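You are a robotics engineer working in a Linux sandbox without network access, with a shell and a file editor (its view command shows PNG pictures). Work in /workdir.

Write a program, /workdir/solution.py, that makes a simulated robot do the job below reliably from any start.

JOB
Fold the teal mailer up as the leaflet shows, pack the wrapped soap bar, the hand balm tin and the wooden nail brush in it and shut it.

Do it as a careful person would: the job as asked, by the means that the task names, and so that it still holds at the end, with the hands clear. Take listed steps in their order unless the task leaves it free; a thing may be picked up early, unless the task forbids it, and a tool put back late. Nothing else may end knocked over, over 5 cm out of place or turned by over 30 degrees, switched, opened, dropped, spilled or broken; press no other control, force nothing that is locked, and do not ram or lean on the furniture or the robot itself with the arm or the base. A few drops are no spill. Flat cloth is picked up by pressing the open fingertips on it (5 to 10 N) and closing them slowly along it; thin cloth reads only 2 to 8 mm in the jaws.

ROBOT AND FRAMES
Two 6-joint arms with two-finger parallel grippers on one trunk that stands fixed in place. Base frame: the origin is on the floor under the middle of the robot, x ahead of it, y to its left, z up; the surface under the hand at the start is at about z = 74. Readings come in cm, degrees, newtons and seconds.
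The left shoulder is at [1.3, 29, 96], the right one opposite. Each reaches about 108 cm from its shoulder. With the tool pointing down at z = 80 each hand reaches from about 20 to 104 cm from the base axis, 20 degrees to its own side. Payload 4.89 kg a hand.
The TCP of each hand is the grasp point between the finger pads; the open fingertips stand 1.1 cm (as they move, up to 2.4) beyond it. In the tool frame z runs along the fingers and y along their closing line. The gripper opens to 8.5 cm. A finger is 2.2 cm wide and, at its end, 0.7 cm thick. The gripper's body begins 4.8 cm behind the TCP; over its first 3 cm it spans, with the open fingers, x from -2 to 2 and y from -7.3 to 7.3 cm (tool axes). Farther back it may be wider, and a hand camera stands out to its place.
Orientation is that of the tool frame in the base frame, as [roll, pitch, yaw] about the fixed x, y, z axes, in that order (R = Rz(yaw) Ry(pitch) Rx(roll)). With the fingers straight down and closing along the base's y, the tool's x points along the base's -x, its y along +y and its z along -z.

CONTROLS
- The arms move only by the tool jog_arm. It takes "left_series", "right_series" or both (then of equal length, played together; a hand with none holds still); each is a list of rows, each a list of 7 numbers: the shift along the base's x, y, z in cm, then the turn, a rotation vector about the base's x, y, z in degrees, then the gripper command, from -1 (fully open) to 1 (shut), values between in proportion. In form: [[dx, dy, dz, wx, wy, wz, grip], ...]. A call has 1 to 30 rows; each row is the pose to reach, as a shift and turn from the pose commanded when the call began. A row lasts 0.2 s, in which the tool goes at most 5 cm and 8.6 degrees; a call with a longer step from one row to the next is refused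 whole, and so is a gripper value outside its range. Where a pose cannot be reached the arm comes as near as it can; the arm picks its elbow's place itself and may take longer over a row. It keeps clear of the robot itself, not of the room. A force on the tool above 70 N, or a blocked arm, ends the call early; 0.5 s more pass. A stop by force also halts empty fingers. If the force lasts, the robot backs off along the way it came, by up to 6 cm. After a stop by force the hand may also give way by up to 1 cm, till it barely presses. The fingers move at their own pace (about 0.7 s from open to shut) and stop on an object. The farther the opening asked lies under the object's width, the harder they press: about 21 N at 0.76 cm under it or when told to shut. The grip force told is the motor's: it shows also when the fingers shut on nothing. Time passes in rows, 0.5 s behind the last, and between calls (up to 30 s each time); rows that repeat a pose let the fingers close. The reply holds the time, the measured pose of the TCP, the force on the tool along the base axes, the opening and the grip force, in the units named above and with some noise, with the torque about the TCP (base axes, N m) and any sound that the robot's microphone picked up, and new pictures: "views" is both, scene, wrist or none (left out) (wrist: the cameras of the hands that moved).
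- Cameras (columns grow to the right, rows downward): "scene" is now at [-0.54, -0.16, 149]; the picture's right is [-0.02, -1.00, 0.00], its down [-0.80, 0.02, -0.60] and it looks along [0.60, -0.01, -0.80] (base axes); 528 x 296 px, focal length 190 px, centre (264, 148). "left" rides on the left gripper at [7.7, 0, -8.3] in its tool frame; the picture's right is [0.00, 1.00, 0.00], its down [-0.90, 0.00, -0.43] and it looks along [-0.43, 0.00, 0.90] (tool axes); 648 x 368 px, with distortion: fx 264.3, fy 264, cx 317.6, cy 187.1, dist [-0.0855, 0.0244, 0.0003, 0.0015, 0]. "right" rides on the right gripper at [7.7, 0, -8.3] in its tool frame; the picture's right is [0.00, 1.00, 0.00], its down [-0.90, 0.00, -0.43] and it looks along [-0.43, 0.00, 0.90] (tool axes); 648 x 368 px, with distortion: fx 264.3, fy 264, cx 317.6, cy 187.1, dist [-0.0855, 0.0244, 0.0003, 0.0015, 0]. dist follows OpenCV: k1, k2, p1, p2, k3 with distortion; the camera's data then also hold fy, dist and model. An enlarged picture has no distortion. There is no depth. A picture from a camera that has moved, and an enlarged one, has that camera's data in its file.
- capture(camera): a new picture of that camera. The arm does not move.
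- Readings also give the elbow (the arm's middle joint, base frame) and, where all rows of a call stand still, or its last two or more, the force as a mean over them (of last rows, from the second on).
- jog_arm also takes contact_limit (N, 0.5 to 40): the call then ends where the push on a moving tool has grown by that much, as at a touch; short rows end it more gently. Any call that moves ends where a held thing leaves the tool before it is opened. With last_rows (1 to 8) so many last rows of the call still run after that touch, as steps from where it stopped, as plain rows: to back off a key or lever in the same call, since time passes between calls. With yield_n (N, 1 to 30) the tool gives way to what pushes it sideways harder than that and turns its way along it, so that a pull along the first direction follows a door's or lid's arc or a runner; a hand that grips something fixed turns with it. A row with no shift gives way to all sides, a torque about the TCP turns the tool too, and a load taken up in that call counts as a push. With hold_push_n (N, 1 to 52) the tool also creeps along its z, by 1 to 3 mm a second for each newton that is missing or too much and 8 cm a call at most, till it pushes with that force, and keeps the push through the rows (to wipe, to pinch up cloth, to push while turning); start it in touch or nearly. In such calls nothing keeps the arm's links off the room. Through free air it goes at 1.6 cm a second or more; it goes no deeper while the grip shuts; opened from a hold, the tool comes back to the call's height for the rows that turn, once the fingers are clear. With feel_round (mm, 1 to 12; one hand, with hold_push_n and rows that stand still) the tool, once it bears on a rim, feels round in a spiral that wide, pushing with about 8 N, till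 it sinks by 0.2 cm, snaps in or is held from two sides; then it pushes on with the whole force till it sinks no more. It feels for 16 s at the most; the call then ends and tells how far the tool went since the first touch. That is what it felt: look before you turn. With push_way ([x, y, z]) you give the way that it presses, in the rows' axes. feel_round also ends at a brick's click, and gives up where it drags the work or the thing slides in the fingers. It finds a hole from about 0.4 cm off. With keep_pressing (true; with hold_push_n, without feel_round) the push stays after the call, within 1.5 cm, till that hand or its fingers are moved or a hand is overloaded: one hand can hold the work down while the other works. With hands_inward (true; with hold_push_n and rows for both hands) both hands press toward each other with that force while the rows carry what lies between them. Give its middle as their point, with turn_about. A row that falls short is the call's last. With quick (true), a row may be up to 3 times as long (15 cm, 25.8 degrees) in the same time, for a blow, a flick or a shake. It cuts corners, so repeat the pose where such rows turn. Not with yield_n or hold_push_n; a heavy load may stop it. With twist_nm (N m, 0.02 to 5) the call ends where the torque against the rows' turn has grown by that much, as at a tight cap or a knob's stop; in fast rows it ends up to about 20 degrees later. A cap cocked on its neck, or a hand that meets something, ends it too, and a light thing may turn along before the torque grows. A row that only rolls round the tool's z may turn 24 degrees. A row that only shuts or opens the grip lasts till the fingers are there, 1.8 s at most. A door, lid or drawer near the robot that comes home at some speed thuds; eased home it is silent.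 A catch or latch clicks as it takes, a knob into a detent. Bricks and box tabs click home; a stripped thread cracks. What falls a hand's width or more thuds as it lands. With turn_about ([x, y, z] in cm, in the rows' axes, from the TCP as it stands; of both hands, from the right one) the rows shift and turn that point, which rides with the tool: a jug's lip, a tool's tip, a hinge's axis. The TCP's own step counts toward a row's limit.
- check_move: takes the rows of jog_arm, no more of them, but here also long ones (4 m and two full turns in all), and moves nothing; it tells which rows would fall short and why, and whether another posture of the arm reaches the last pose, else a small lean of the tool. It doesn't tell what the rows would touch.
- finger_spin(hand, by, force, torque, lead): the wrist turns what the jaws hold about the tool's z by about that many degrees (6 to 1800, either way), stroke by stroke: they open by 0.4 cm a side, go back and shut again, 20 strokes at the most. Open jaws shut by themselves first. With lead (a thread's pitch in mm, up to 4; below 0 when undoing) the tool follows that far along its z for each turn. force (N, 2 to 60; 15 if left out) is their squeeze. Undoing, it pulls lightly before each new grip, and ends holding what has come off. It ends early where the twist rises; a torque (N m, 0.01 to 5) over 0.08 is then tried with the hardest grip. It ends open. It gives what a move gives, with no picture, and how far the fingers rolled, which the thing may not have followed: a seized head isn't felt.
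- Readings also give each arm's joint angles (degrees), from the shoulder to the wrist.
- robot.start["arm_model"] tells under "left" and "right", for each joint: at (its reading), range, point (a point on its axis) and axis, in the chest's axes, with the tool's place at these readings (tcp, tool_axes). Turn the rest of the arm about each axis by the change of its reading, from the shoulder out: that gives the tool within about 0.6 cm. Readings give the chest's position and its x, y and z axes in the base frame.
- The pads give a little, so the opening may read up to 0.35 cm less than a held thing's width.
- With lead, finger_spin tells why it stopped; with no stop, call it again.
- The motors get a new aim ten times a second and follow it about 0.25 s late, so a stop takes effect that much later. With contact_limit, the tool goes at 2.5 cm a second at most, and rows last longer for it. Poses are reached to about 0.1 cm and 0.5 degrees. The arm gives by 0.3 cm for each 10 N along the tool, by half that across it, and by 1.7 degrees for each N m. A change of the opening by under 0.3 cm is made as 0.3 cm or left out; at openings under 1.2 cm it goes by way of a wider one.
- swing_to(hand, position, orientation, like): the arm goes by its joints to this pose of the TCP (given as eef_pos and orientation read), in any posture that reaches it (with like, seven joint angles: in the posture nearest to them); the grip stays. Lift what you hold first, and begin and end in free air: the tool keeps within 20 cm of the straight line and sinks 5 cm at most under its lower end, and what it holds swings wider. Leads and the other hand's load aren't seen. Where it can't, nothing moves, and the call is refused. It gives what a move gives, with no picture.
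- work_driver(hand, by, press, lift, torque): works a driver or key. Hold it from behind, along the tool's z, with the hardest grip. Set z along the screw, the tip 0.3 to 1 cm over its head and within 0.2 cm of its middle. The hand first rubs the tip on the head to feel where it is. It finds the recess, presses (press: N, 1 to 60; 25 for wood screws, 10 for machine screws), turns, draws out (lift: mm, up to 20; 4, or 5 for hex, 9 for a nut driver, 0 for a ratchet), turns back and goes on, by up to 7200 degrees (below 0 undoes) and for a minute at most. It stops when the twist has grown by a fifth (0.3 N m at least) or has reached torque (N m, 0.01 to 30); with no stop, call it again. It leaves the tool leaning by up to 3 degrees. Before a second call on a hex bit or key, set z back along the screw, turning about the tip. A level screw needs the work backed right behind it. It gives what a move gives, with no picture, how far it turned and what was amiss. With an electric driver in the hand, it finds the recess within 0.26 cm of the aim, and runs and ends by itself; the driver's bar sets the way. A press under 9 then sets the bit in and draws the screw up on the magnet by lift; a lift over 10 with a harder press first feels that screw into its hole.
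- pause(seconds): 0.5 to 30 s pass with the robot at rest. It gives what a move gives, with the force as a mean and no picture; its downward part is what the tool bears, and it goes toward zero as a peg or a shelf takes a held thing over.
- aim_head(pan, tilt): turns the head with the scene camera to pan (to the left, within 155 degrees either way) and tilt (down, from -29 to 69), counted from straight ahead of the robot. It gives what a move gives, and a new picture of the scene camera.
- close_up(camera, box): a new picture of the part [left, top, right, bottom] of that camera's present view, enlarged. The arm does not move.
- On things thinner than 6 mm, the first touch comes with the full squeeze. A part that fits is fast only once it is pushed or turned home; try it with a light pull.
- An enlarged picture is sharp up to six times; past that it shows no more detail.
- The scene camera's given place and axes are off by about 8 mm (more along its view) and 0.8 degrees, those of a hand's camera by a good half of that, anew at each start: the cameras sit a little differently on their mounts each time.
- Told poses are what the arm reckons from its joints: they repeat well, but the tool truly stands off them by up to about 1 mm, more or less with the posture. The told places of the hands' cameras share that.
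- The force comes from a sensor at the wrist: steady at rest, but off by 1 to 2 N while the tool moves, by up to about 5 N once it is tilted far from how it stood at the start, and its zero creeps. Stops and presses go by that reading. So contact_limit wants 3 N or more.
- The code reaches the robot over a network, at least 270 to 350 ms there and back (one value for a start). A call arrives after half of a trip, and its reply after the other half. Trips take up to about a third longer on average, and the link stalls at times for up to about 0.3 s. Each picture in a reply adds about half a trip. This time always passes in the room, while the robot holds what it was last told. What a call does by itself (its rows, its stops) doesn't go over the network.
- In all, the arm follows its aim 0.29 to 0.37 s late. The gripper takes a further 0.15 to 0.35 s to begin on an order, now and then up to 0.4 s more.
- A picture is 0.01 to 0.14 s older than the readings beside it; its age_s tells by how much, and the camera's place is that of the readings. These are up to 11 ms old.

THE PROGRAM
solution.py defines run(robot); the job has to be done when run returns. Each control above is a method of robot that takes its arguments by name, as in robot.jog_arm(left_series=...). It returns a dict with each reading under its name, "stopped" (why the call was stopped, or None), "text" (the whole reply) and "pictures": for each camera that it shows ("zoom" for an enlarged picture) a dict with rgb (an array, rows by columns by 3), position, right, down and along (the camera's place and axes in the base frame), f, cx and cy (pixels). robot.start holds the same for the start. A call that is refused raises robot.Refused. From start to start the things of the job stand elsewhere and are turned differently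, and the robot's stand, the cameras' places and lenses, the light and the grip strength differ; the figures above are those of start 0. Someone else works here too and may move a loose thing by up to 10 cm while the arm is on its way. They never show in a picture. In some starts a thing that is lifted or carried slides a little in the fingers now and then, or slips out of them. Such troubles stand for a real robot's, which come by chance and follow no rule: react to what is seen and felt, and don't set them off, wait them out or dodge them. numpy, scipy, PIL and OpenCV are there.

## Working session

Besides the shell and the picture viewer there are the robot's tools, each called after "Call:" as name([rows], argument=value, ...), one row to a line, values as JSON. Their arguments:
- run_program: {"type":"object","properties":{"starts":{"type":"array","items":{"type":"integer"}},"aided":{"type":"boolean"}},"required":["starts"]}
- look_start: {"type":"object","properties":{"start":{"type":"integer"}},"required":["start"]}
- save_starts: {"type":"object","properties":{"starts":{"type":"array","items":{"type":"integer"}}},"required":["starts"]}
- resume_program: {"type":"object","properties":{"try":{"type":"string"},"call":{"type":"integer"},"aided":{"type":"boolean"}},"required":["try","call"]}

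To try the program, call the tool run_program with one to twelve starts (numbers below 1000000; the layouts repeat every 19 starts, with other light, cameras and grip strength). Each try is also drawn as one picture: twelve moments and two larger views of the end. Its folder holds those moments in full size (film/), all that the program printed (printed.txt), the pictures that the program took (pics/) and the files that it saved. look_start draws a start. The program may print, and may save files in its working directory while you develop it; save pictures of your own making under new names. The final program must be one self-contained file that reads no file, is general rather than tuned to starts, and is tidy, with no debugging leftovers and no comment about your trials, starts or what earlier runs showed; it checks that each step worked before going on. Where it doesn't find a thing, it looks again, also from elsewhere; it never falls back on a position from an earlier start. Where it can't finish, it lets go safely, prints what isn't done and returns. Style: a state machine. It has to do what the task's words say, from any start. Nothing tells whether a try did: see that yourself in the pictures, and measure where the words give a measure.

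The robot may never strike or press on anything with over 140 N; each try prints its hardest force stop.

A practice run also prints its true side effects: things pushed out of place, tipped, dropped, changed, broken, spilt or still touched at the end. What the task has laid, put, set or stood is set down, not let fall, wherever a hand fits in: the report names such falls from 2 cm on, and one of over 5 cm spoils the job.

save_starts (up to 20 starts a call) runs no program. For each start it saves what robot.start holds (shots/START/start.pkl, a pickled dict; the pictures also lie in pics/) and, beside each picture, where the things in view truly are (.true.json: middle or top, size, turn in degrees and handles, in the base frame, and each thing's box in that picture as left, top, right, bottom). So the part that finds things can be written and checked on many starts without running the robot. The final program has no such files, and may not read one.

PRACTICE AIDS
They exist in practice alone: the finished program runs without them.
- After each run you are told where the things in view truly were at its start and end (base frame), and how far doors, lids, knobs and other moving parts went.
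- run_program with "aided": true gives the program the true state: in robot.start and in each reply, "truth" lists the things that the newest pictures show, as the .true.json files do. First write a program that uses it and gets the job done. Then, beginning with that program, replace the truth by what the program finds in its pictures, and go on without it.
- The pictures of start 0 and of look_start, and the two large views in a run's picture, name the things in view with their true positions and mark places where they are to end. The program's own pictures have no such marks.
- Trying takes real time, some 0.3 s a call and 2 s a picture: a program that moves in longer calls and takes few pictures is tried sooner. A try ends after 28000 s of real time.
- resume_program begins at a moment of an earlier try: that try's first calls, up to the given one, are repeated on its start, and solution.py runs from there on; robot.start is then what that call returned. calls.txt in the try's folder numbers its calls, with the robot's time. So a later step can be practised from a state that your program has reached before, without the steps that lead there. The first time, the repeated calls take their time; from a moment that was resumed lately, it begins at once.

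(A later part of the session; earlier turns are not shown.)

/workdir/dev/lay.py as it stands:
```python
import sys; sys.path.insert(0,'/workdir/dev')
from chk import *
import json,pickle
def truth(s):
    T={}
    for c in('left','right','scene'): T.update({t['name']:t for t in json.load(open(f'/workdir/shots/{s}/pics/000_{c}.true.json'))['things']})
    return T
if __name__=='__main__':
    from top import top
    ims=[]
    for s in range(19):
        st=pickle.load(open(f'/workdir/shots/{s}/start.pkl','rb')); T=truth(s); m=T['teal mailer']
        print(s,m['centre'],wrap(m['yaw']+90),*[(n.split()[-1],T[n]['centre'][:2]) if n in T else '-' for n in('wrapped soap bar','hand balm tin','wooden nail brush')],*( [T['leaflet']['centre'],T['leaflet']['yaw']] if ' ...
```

```bash
cd /workdir; ls src dev; wc -l src/*.py
```

```text
Run 050: wings (79,78), kink (38), fold_tuck (127->~73) all WORK; checkpoint 050_start12 call 204 = tuck done. shut_lid jammed at lid=24 (19..47 N, box dragged) - wing on rim? investigate.
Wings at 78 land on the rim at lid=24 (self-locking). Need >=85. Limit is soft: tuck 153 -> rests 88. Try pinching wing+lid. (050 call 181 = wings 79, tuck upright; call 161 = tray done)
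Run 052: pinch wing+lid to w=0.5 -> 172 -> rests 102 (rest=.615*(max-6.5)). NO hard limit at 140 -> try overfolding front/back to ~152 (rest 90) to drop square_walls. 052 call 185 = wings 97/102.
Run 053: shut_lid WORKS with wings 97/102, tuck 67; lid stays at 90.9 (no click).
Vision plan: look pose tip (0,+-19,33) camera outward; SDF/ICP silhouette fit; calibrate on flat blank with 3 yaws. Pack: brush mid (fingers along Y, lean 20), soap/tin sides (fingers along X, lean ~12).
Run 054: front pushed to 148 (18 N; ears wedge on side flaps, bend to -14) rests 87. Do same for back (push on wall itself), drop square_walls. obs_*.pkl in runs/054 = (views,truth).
dev:
a.png
b.png
chk.py
colours.py
dry.py
e1.py
e2.py
e3.py
e4.py
e5.py
e6.py
e7.py
e8.py
e9.py
geo.py
kin.py
lay.py
lib0.py
m.png
mk.sh
mont.py
sheet.png
shim.py
src_053
t1.py
t2.py
t3.py
t4.py
tab.py
top.py
v1.py
x1.py
x2.py

src:
10_base.py
20_model.py
30_hands.py
40_eyes.py
50_fold.py
   64 src/10_base.py
  105 src/20_model.py
  148 src/30_hands.py
  240 src/40_eyes.py
  356 src/50_fold.py
  913 total
```

```bash
cd /workdir; cat src/10_base.py src/20_model.py src/30_hands.py
```

```text
"""Fold a roll-end mailer from its flat blank, pack three things in it and shut it.

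Lengths are in cm, angles in degrees, forces in newtons.  The box frame has its
origin on the table under the middle of the base panel, X towards the lid, Y to the left.
"""
import re
from collections import namedtuple

import cv2
import numpy as np
from scipy import ndimage
from scipy.optimize import least_squares
from scipy.spatial.transform import Rotation

EX, EY, EZ = np.eye(3)
LEFT, RIGHT = 1, -1
HAND = {LEFT: "left", RIGHT: "right"}


class Setback(Exception):
    """A step did not go as planned; the hands withdraw and the scene is looked at again."""


class GiveUp(Exception):
    """The job cannot be finished."""


# ---------------------------------------------------------------- geometry

def vec(*values):
    return np.array(values, float)


def unit(v):
    v = np.asarray(v, float)
    return v / np.linalg.norm(v)


def rot(axis, degrees):
    x, y, z = unit(axis)
    k = np.array([[0, -z, y], [z, 0, -x], [-y, x, 0]])
    a = np.radians(degrees)
    return np.eye(3) + np.sin(a) * k + (1 - np.cos(a)) * k @ k


def aim(fingers, camera):
    """Tool orientation with the fingers along one direction and the camera towards another."""
    z = unit(fingers)
    x = unit(np.asarray(camera, float) - z * np.dot(camera, z))
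    return np.c_[x, np.cross(z, x), z]


def bearing(degrees):
    return vec(np.cos(np.radians(degrees)), np.sin(np.radians(degrees)), 0)


def lean(towards, degrees):
    """Rotation that tips the top of an upright thing towards a level direction."""
    return rot(np.cross(EZ, towards), degrees)


def wrap(degrees, period=360.0):
    return (degrees + period / 2) % period - period / 2


# ---------------------------------------------------------------- the mailer

CARD = 0.31
BASE_X, BASE_Y = 6.65, 10.83
WALL_Y, FRONT_X = 10.5, 13.1
LID_X, LID_Y, TUCK_X, TUCK_END = 13.12, 9.69, 26.1, 31.95
WING_END, EAR_END = 15.2, 16.5
TOP_Y, INNER_Y, INNER_END = 17.33, 18.01, 24.2

Panel = namedtuple("Panel", "parent hinge outward outline")


def _panels():
    def across(half):
        return half + [(x, -y) for x, y in half[::-1]]

    notch = [(-FRONT_X + 1.1 * np.sin(a), 1.1 * np.cos(a)) for a in (0, 0.6, 1.2)]
    corner = [(TUCK_END - 2.2 + 2.2 * np.sin(a), 7.0 + 2.2 * np.cos(a)) for a in np.linspace(0, np.pi / 2, 4)]
    panels = {
        "base": Panel(None, None, None, across([(-BASE_X, BASE_Y), (BASE_X, BASE_Y)])),
        "front": Panel("base", -BASE_X * EX, -EX, across([(-BASE_X, WALL_Y), (-FRONT_X, WALL_Y)] + notch)),
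        "back": Panel("base", BASE_X * EX, EX, across([(BASE_X, WALL_Y), (LID_X, WALL_Y)])),
        "lid": Panel("back", LID_X * EX, EX, across([(LID_X, LID_Y), (TUCK_X, LID_Y)])),
        "tuck": Panel("lid", TUCK_X * EX, EX, across([(TUCK_X, 9.2)] + corner)),
    }
    ear = [(6.9, WALL_Y), (6.95, EAR_END), (11.35, EAR_END), (12.65, 14.15), (12.95, WALL_Y)]
    wing = [(13.4, LID_Y), (13.55, 10.6), (14.2, 11.8), (15.2, 12.9), (16.8, 14.1),
            (18.7, WING_END), (23.5, WING_END), (25.35, LID_Y)]
    sides = {
        "front ear": ("front", WALL_Y, [(-x, y) for x, y in ear]),
        "back ear": ("back", WALL_Y, ear),
        "wing": ("lid", LID_Y, wing),
        "outer": ("base", BASE_Y, [(-6.8, BASE_Y), (-6.8, TOP_Y), (6.8, TOP_Y), (6.8, BASE_Y)]),
        "top": ("outer", TOP_Y, [(-6.8, TOP_Y), (-6.8, INNER_Y), (6.8, INNER_Y), (6.8, TOP_Y)]),
        "inner": ("top", INNER_Y, [(-6.4, INNER_Y), (-6.1, INNER_END), (6.1, INNER_END), (6.4, INNER_Y)]),
    }
    for side in HAND:
        for name, (parent, y, outline) in sides.items():
            panels[name, side] = Panel((parent, side) if parent in sides else parent, side * y * EY,
                                       side * EY, [(x, side * y) for x, y in outline])
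    return panels


PANELS = _panels()
HINGES = [name for name in PANELS if name != "base"]


def fold_frames(angles):
    """For each panel, the rotation and shift that take it from the flat blank to its folded place."""
    frames = {"base": (np.eye(3), np.zeros(3))}
    for name in HINGES:
        panel = PANELS[name]
        R, t = frames[panel.parent]
        if angles.get(name):
            pivot = panel.hinge + EZ * CARD / 2
            turn = rot(np.cross(panel.outward, EZ), angles[name])
            R, t = R @ turn, t + R @ (pivot - turn @ pivot)
        frames[name] = R, t
    return frames


def outside_of(name, x, y, angles):
    """A point of the flat blank on a panel's outer face once folded, and the normal into that face."""
    R, t = fold_frames(angles)[name]
    return R @ vec(x, y, 0) + t, R[:, 2]



class Mailer(namedtuple("Mailer", "place angles")):
    """place: x, y and height of the box frame's origin and its heading; angles: how far each hinge is folded."""

    def frames(self):
        turn = rot(EZ, self.place[3])
        return {name: (turn @ R, turn @ t + self.place[:3]) for name, (R, t) in fold_frames(self.angles).items()}

    def to_base(self, points):
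        return np.asarray(points, float) @ rot(EZ, self.place[3]).T + self.place[:3]

    def to_box(self, points):
        return (points - self.place[:3]) @ rot(EZ, self.place[3])

    def folded(self, angles):
        return Mailer(self.place, {**self.angles, **angles})


def _edge_points(name):
    """Points along a panel's outline, the outward direction at each, and whether it lies on a cut edge."""
    corners = np.array([(x, y, 0) for x, y in PANELS[name].outline])
    hinged = [panel for other, panel in PANELS.items() if panel.parent and name in (other, panel.parent)]
    points, normals = [], []
    for a, b in zip(corners, np.roll(corners, -1, 0)):
        count = int(np.ceil(np.linalg.norm(b - a) / 0.7))
        normal = unit(np.cross(b - a, EZ))
        points += [a + (b - a) * (k + 0.5) / count for k in range(count)]
        normals += [normal * np.sign(normal @ (a - corners.mean(0)))] * count
    points = np.array(points)
    cut = np.all([np.abs((points - panel.hinge) @ panel.outward) > 0.05 for panel in hinged], 0)
    return corners, points, np.array(normals), cut


EDGES = {name: _edge_points(name) for name in PANELS}
FLAT = dict.fromkeys(HINGES, 0.0)
MIDDLE = vec(7, 0, 0)
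BLANK = np.vstack([points[cut] for _, points, _, cut in EDGES.values()])

# ---------------------------------------------------------------- the hands

OPEN = 8.53
PAD_X, PAD_Y = 1.1, 0.65

# tip: middle between the fingertips; pace: cm a row on the way here; wait: rows to stay
Pose = namedtuple("Pose", "tip R width pace wait", defaults=(4.0, 0))


def reach(width):
    """How far the fingertips stand beyond the TCP at this opening."""
    return np.sqrt(5.75 ** 2 - (3.7 - (OPEN - width) / 2) ** 2) - 3.3


def moved(pose, shift=0.0, pace=4.0, wait=0, **changes):
    return pose._replace(tip=pose.tip + shift, pace=pace, wait=wait, **changes)


def touching(point, into, R, width, pace=4.0, wait=0, finger=None):
    """The pose in which the fingertips touch a plane at a point, coming along its normal."""
    span = PAD_X * np.sign(np.round(R[:, 0] @ into, 3)) * R[:, 0]
    if finger is None:
        finger = np.sign(np.round(R[:, 1] @ into, 3))
    return Pose(point - span - finger * (width / 2 + 0.4) * R[:, 1], R, width, pace, wait)


class Hands:
    """Moves both hands through poses that are given in a work frame."""

    def __init__(self, robot):
        self.robot = robot
        self.reply = robot.start
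        self.origin, self.axes = np.zeros(3), np.eye(3)
        self.goal = {}
        self.carrying = False
        self.width = {side: self.opening(side) for side in HAND}
        for side in HAND:
            self.resync(side)

    def call(self, name, **arguments):
        try:
            reply = getattr(self.robot, name)(**arguments)
        except self.robot.Refused as refusal:
            raise Setback(f"{name} was refused: {refusal}")
        if "left_eef_pos" in reply:
            self.reply = reply
        return reply

    def use_frame(self, origin, heading):
        self.origin, self.axes = np.asarray(origin, float), rot(EZ, heading)

    def _tool(self, side):
        turn = Rotation.from_euler("xyz", self.reply[HAND[side] + "_orientation"], degrees=True)
        return np.array(self.reply[HAND[side] + "_eef_pos"]), turn.as_matrix()

    def _in_frame(self, tcp, R, width):
        return Pose(self.axes.T @ (tcp + R[:, 2] * reach(width) - self.origin), self.axes.T @ R, width)

    def _in_base(self, pose):
        R = self.axes @ pose.R
        return self.origin + self.axes @ pose.tip - R[:, 2] * reach(pose.width), R

    def resync(self, side):
        self.goal[side] = self._tool(side)

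    def opening(self, side):
        return float(np.clip(self.reply[HAND[side] + "_width"], 0, OPEN))

    def pose(self, side):
        """The pose that the hand was last told."""
        return self._in_frame(*self.goal[side], self.width[side])

    def measured(self, side):
        return self._in_frame(*self._tool(side), self.opening(side))

    def force(self, side):
        name = HAND[side]
        return self.axes.T @ np.array(self.reply.get(name + "_mean force", self.reply[name + "_contact_force"]))

    def _steps(self, side, path):
        steps, last = [], self.pose(side)
        for pose in path:
            turn = Rotation.from_matrix(pose.R @ last.R.T).as_rotvec()
            way = max(np.linalg.norm(pose.tip - last.tip) / pose.pace, np.degrees(np.linalg.norm(turn)) / 8.0,
                      np.linalg.norm(self._in_base(pose)[0] - self._in_base(last)[0]) / 4.5)
            count = max(1, int(np.ceil(way - 1e-6)))
            for share in np.arange(1, count + 1) / count:
                steps.append(Pose(last.tip + share * (pose.tip - last.tip),
                                  Rotation.from_rotvec(share * turn).as_matrix() @ last.R,
                                  last.width + share * (pose.width - last.width)))
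            steps += steps[-1:] * pose.wait
            last = pose
        return steps

    def _rows(self, side, steps):
        tcp0, R0 = self.goal[side]
        rows = []
        for pose in steps:
            tcp, R = self._in_base(pose)
            turn = Rotation.from_matrix(R @ R0.T).as_rotvec(degrees=True)
            rows.append([*map(float, tcp - tcp0), *map(float, turn), float(np.clip(1 - 2 * pose.width / OPEN, -1, 1))])
        return rows

    def move(self, paths, **options):
        """Plays a list of poses for each given hand.  Tells whether a touch ended the move."""
        steps = {side: self._steps(side, path) for side, path in paths.items()}
        count = max(map(len, steps.values()))
        steps = {side: path + path[-1:] * (count - len(path)) for side, path in steps.items()}
        first = 0
        while first < count:
            part = {side: path[first:first + 30] for side, path in steps.items()}
            series = {HAND[side] + "_series": self._rows(side, path) for side, path in part.items()}
            stopped = self.call("jog_arm", **series, **options)["stopped"]
            row = re.search(r"row (\d+)", stopped or "")
            played = int(row.group(1)) if row else 30
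            short = False
            for side, path in part.items():
                last = path[:played][-1]
                self.goal[side], self.width[side] = self._in_base(last), last.width
                short |= np.linalg.norm(self._tool(side)[0] - self.goal[side][0]) > 2.2
            if stopped or short:
                for side in HAND if stopped else part:
                    self.resync(side)
                if stopped and "left the tool" in stopped and not self.carrying:
                    played = max(played - 1, 1)
                elif stopped and "contact_limit" in options:
                    return True
                else:
                    raise Setback(f"a move ended early: {stopped or 'out of reach'}")
            first += played
        return False

    def feel(self, side, way, limit=3.0, pace=0.25):
        """Goes along a way till the hand touches something.  Tells whether it did."""
        return self.move({side: [moved(self.pose(side), way, pace)]}, contact_limit=limit)

    def press(self, side, newtons, way=-EZ, rows=5, then=()):
        """Presses along a way, also through some further poses, and keeps the push after the call."""
        self.move({side: [moved(self.pose(side), wait=rows), *then]}, hold_push_n=newtons, keep_pressing=True,
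                  push_way=[float(v) for v in self.axes @ way])
        self.resync(side)

    def lift(self, side, height=2.5):
        """Ends a press."""
        self.resync(side)
        self.move({side: [moved(self.pose(side), height * EZ, 1.0, 1)]})
        self.resync(side)
```

```bash
cd /workdir; cat src/40_eyes.py; cat dev/v1.py
```

```text
# ---------------------------------------------------------------- pictures

TEAL_EDGE = 0.13


def sample(image, pixels):
    """Values of a one-channel picture at pixels, interpolated."""
    return ndimage.map_coordinates(image, [pixels[..., 1], pixels[..., 0]], order=1, mode="nearest")


def disc(radius):
    return cv2.getStructuringElement(cv2.MORPH_ELLIPSE, (2 * radius + 1, 2 * radius + 1))


def fill(canvas, pixels, value=1):
    cv2.fillPoly(canvas, [np.round(np.clip(pixels, -4000, 4000) * 8).astype(np.int32)], value, shift=3)


def tealness(colour):
    red, green, blue = np.moveaxis(colour, -1, 0)
    return (green - red - 2 * np.maximum(blue - 1.12 * green, 0)) / (green + red + 0.1)


class View:
    """A picture without distortion, its camera, and its colours as multiples of the table's colour."""

    def __init__(self, camera, picture, error, around):
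        self.camera = camera
        self.focal = vec(picture["f"], picture.get("fy", picture["f"]))
        self.centre = vec(picture["cx"], picture["cy"]) - 0.5
        rgb = np.asarray(picture["rgb"], np.float32)
        if picture.get("dist") is not None:
            matrix = np.r_[np.c_[np.diag(self.focal), self.centre], [EZ]]
            rgb = cv2.undistort(rgb, matrix, np.asarray(picture["dist"], float))
        self.shape = rgb.shape[:2]
        self.told = np.asarray(picture["position"], float), np.c_[picture["right"], picture["down"], picture["along"]]
        self.correct(error)
        self.hidden = np.zeros(self.shape, np.uint8)
        rgb = cv2.GaussianBlur(rgb, (0, 0), 0.7)
        self.colour = rgb / self._table_colour(rgb, around)

    def correct(self, error):
        """Sets the camera off its told place by a shift (cm) and a turn (degrees) in its own axes."""
        position, axes = self.told
        self.position = position + axes @ error[:3]
        self.axes = axes @ Rotation.from_rotvec(error[3:], degrees=True).as_matrix()

    def _table_colour(self, rgb, around):
        """The commonest greyish colour on the table's level round a point."""
        spots = around + np.mgrid[-15:26, -35:36, :1].reshape(3, -1).T
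        pixels = self.pixels(spots)
        column, row = np.round(pixels[self.shows(pixels)]).astype(int).T
        colours = rgb[row, column] if len(row) > 200 else rgb[::8, ::8].reshape(-1, 3)
        colours = np.log(colours[(tealness(colours / 90) < 0.08) & (colours.max(1) > 45)] + 1)
        middle = np.median(colours, 0)
        for limit in (0.15, 0.08, 0.05):
            offset = colours - middle
            spread = np.ptp(offset, axis=1)
            middle = np.median(colours[spread <= max(limit, np.percentile(spread, 20))], 0)
        return np.exp(middle).astype(np.float32)

    def pixels(self, points):
        seen = (points - self.position) @ self.axes
        return seen[..., :2] / np.maximum(seen[..., 2:], 1.0) * self.focal + self.centre

    def shows(self, pixels, margin=2):
        inside = np.all((pixels >= margin) & (pixels <= vec(*self.shape[::-1]) - 1 - margin), -1)
        return inside & (sample(self.hidden, pixels) == 0)

    def hide_hand(self, tip, R, width):
        """Marks where the camera's own gripper covers the picture."""
        for finger in (-1, 1):
            for part in (((-0.2, -0.3), (width / 2 + 1.5, -0.3), (width / 2 + 2.3, 3.6), (-0.2, 3.6)),
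                         ((-0.2, 3.0), (width / 2 + 2.3, 3.0), (width / 2 + 3.6, 4.8), (7.6, 8.5), (-0.2, 8.5))):
                inner = width / 2 if part[0][1] < 0 else 0
                corners = [tip + R @ vec(x, finger * max(y, y + inner * (y < 0)), -back)
                           for y, back in part for x in (-1.4, 1.4 if back < 3.3 else 2.3)]
                fill(self.hidden, cv2.convexHull(self.pixels(np.array(corners)).astype(np.float32))[:, 0])

    def from_above(self, grid):
        """The colours at a grid of points, and which of them the picture shows."""
        pixels = self.pixels(grid).astype(np.float32)
        return cv2.remap(self.colour, pixels, None, cv2.INTER_LINEAR), self.shows(pixels)


def level_grid(corner, size, step):
    """Points on a level plane; rows run along x, columns along y."""
    rows, columns = np.meshgrid(np.arange(0, size[0], step), np.arange(0, size[1], step), indexing="ij")
    return corner + np.stack([rows, columns, 0 * rows], -1)


def best_match(evidence, grid, outlines, headings):
    """Where flat outlines cover the most evidence on a level grid: the share covered, the place and the heading."""
    step = grid[1, 0, 0] - grid[0, 0, 0]
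    half = int(max(np.abs(outline).max() for outline in outlines) * 1.42 / step) + 2
    best = -np.inf, None, None
    for heading in headings:
        shape = np.zeros((2 * half + 1, 2 * half + 1), np.float32)
        for outline in outlines:
            fill(shape, (outline @ rot(EZ, heading).T)[:, 1::-1] / step + half)
        share = cv2.filter2D(evidence.astype(np.float32), -1, shape / shape.sum(), borderType=cv2.BORDER_CONSTANT)
        cell = np.unravel_index(share.argmax(), share.shape)
        if share[cell] > best[0]:
            best = share[cell], grid[cell], float(heading)
    return best


# ---------------------------------------------------------------- measuring the mailer

class Silhouette:
    """What a view shows of teal card: its area, the distance to its border, and the brown cut edges on it."""

    def __init__(self, view):
        self.view = view
        teal = tealness(view.colour)
        closed = cv2.morphologyEx(teal, cv2.MORPH_CLOSE, disc(2))
        fine = cv2.resize(closed, None, fx=2, fy=2, interpolation=cv2.INTER_LINEAR) > TEAL_EDGE
        inside, outside = (cv2.distanceTransform(mask.astype(np.uint8), cv2.DIST_L2, 5) for mask in (fine, ~fine))
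        self.distance = cv2.resize(np.where(fine, 0.5 - inside, outside - 0.5) / 2, view.shape[::-1], interpolation=cv2.INTER_AREA)
        known = view.hidden == 0
        self.area = (np.clip((closed - TEAL_EDGE) / 0.06, -1, 1) * known).astype(np.float32)
        self.lines = cv2.GaussianBlur(np.clip((closed - teal - 0.05) / 0.1, 0, 1) * (closed > TEAL_EDGE) * known, (0, 0), 1.5)

    def lift(self, R, t):
        """The step from a panel's outer face to the face that the camera sees."""
        return CARD * R[:, 2] * ((self.view.position - t) @ R[:, 2] > CARD / 2)

    def draw(self, frames):
        """The mailer as this view would show it: each panel's number, the nearest on top."""
        canvas = np.zeros(self.view.shape, np.uint8)
        faces = [(number, EDGES[name][0] @ R.T + t + self.lift(R, t)) for number, (name, (R, t)) in enumerate(frames.items(), 1)]
        for number, corners in sorted(faces, key=lambda face: -np.linalg.norm(face[1].mean(0) - self.view.position)):
            fill(canvas, self.view.pixels(corners), number)
        return canvas

    def agreement(self, frames, hinge=None):
        """How well a state of the mailer explains the view, in pixels; with a hinge, its panel's cut edge counts too."""
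        canvas = self.draw(frames)
        score = cv2.mean(self.area, canvas)[0] * cv2.countNonZero(canvas)
        if hinge is not None:
            R, t = frames[hinge]
            _, points, normals, cut = EDGES[hinge]
            points = (points[cut] + CARD / 2 * EZ) @ R.T + t
            towards = self.view.position - points
            facing = np.sum(normals[cut] @ R.T * towards, 1) > 0.3 * np.linalg.norm(towards, axis=1)
            score += 25 * np.sum(sample(self.lines, self.view.pixels(points[facing])))
        return score

    def border(self, frames):
        """For each panel, those points of its outline that lie on the mailer's border in this view."""
        canvas, chosen = (self.draw(frames) > 0).astype(np.float32), {}
        for name, (R, t) in frames.items():
            _, points, normals, _ = EDGES[name]
            points = points + R.T @ self.lift(R, t)
            pixels = self.view.pixels(points @ R.T + t)
            along = self.view.pixels((points + 0.1 * np.cross(EZ, normals)) @ R.T + t) - pixels
            across = 3 * along[:, ::-1] * (1, -1) / (np.linalg.norm(along, axis=1, keepdims=True) + 1e-9)
            outward = self.view.pixels((points + 0.1 * normals) @ R.T + t) - pixels
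            across *= np.sign(np.sum(across * outward, 1, keepdims=True))
            chosen[name] = points[(sample(canvas, pixels + across) < 0.1) & (sample(canvas, pixels - across) > 0.9)
                                  & self.view.shows(pixels + across) & self.view.shows(pixels - across)]
        return chosen

    def misses(self, frames, border):
        """How far, in pixels, the border points lie outside the teal area."""
        points = np.vstack([border[name] @ R.T + t for name, (R, t) in frames.items()])
        return sample(self.distance, self.view.pixels(points))


def align(shapes, mailer, free=(), errors=None):
    """Fits the mailer's place and some of its hinges to the borders in the views.

    With errors (a dict by camera), it fits these too.  Returns the mailer and the share of its border that fits.
    """
    cameras = sorted(errors or ())

    def state(values):
        for shape in shapes if errors else ():
            errors[shape.view.camera] = values[3 + len(free):].reshape(-1, 6)[cameras.index(shape.view.camera)].copy()
            shape.view.correct(errors[shape.view.camera])
        return Mailer(mailer.place + np.insert(values[:3], 2, 0), mailer.angles).folded(
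            {name: mailer.angles[name] + change for name, change in zip(free, values[3:])})

    def residuals(values, borders, scale):
        frames = state(values).frames()
        misses = np.concatenate([shape.misses(frames, border) for shape, border in zip(shapes, borders)])
        damped = np.sign(misses) * scale * np.sqrt(np.log1p((misses / scale) ** 2))
        return np.r_[damped, values[3:3 + len(free)] / 4, values[3 + len(free):] * 1.5]

    values = np.concatenate([np.zeros(3 + len(free))] + [errors[camera] for camera in cameras])
    for scale in (6.0, 2.0, 1.0):
        frames = state(values).frames()
        borders = [shape.border(frames) for shape in shapes]
        for _ in range(5):
            now = residuals(values, borders, scale)
            slope = np.array([residuals(values + 0.03 * step, borders, scale) - now for step in np.eye(len(values))]).T / 0.03
            values = values - np.linalg.solve(slope.T @ slope + 0.01 * np.eye(len(values)), slope.T @ now)
    fitted = state(values)
    misses = np.concatenate([shape.misses(fitted.frames(), border) for shape, border in zip(shapes, borders)])
    return fitted, float(np.mean(np.abs(misses) < 2)) if len(misses) > 50 else 0.0


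def agreement(shapes, mailer, hinge=None):
    frames = mailer.frames()
    return sum(shape.agreement(frames, hinge) for shape in shapes)


def search_place(shapes, mailer, strides):
    """Shifts and turns the mailer, in ever smaller strides, for as long as it explains the views better."""
    best = agreement(shapes, mailer)
    for stride in strides:
        steps = [sign * stride * step for step in (vec(1, 0, 0, 0), vec(0, 1, 0, 0), vec(0, 0, 0, 4)) for sign in (-1, 1)]
        while True:
            trials = [Mailer(mailer.place + step, mailer.angles) for step in steps]
            scores = [agreement(shapes, trial) for trial in trials]
            if max(scores) <= best:
                break
            best, mailer = max(scores), trials[int(np.argmax(scores))]
    return mailer


def search_hinges(shapes, mailer, hinges):
    """Tries every angle for each hinge in turn; where the views cannot tell, the angle stays as it was."""
    for hinge in hinges:
        was = mailer.angles[hinge]
        angles = [was, *np.arange(-28, 116, 4.0)]
        scores = [agreement(shapes, mailer.folded({hinge: angle}), hinge) - min(2 * abs(angle - was), 60) for angle in angles]
        mailer = mailer.folded({hinge: angles[int(np.argmax(scores))]})
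    return mailer


def find_blank(view, height):
    """The flat blank anywhere in a view, or None."""
    grid = level_grid(vec(15, -90, height + CARD), (110, 180), 1.0)
    colour, shown = view.from_above(grid)
    evidence = np.where(shown, np.where(tealness(colour) > TEAL_EDGE, 1, -1), 0)
    share, spot, heading = best_match(evidence, grid, [EDGES[name][0] for name in PANELS], range(-180, 180, 4))
    return Mailer(vec(*spot[:2], height, heading), FLAT) if share > 0.55 else None
from lay import *
import time
A=load('49'); globals().update({k:v for k,v in A.items() if not k.startswith('__')})
def tmailer(T):
    def tn(n):
        if isinstance(n,tuple): return 'teal mailer '+HAND[n[1]]+' '+{'wing':'lid wing','outer':'outer wall','top':'wall top','inner':'inner wall'}.get(n[0],n[0])
        return 'teal mailer '+{'front':'front wall','back':'back wall','tuck':'tuck flap'}.get(n,n)
    m=T['teal mailer']; return Mailer(vec(*m['centre'][:2],73.95,wrap(m['yaw']+90)),{n:T[tn(n)]['now'] if tn(n) in T else 0 for n in HINGES})
CAMAX=np.c_[(0,1,0),unit((-.9,0,-.43)),unit((-.43,0,.9))]
def mkview(cam,p,err,around,width=0.0):
    v=View(cam,p,err,around)
    if cam!='scene':
        R=np.c_[p['right'],p['down'],p['along']]@CAMAX.T; tcp=p['position']-R@vec(7.7,0,-8.3); v.hide_hand(tcp+R[:,2]*reach(width),R,width)
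    return v
def overlay(sh,m):
    im=np.clip(sh.view.colour*110,0,255).astype(np.uint8)[...,::-1].copy(); im[sh.view.hidden>0]//=2; im[...,2]=np.maximum(im[...,2],(sh.lines*500).clip(0,255).astype(np.uint8))
    F=m.frames(); B=sh.border(F); k=1.0
    for n,(R,t) in F.items():
        P=sh.view.pixels(B[n]@R.T+t)
        for (u,v),d in zip(P,sample(sh.distance,P)): cv2.circle(im,(int(u*8),int(v*8)),6,(0,255,255) if abs(d)<1 else (0,0,255) if d>0 else (255,100,0),-1,shift=3)
    return cv2.resize(im,(648,368))
if __name__=='__main__':
    fs=sorted(glob.glob('/workdir/runs/054_start12/obs_*.pkl')); O=[pickle.load(open(f,'rb')) for f in fs]
    tm=tmailer(O[0][1]); print(tm.place)
    for use in([0],[0,1],[0,2],[0,1,2]):
        err={c:np.zeros(6) for c in('left','right','scene')}
        S=[Silhouette(mkview(c,O[i][0][c],err[c],tm.place[:3])) for i in use for c in('left','right')]+[Silhouette(mkview('scene',O[0][0]['zoom'],err['scene'],tm.place[:3]))]
        t=time.time(); m,q=align(S,Mailer(tm.place+[1,-1,0,2],FLAT),errors=err); print(use,m.place,q,time.time()-t,*err.values())
    S2=[Silhouette(mkview(c,O[3][0][k],err[c],tm.place[:3])) for c,k in(('left','left'),('right','right'),('scene','zoom'))]
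    t=time.time(); hs=['front',('front ear',1),('front ear',-1)]
    m2=search_hinges(S2,m,hs*2); print(time.time()-t,[m2.angles[h] for h in hs]); m2,q=align(S2,m2,HINGES); print(time.time()-t,m2.place,q,np.array(list(m2.angles.values())),tmailer(O[3][1]).place)
    sheet([overlay(s,m) for s in (S[0],S[1],S[-1],S[2],S[3],S[4])]+[overlay(s,m2) for s in S2])
```

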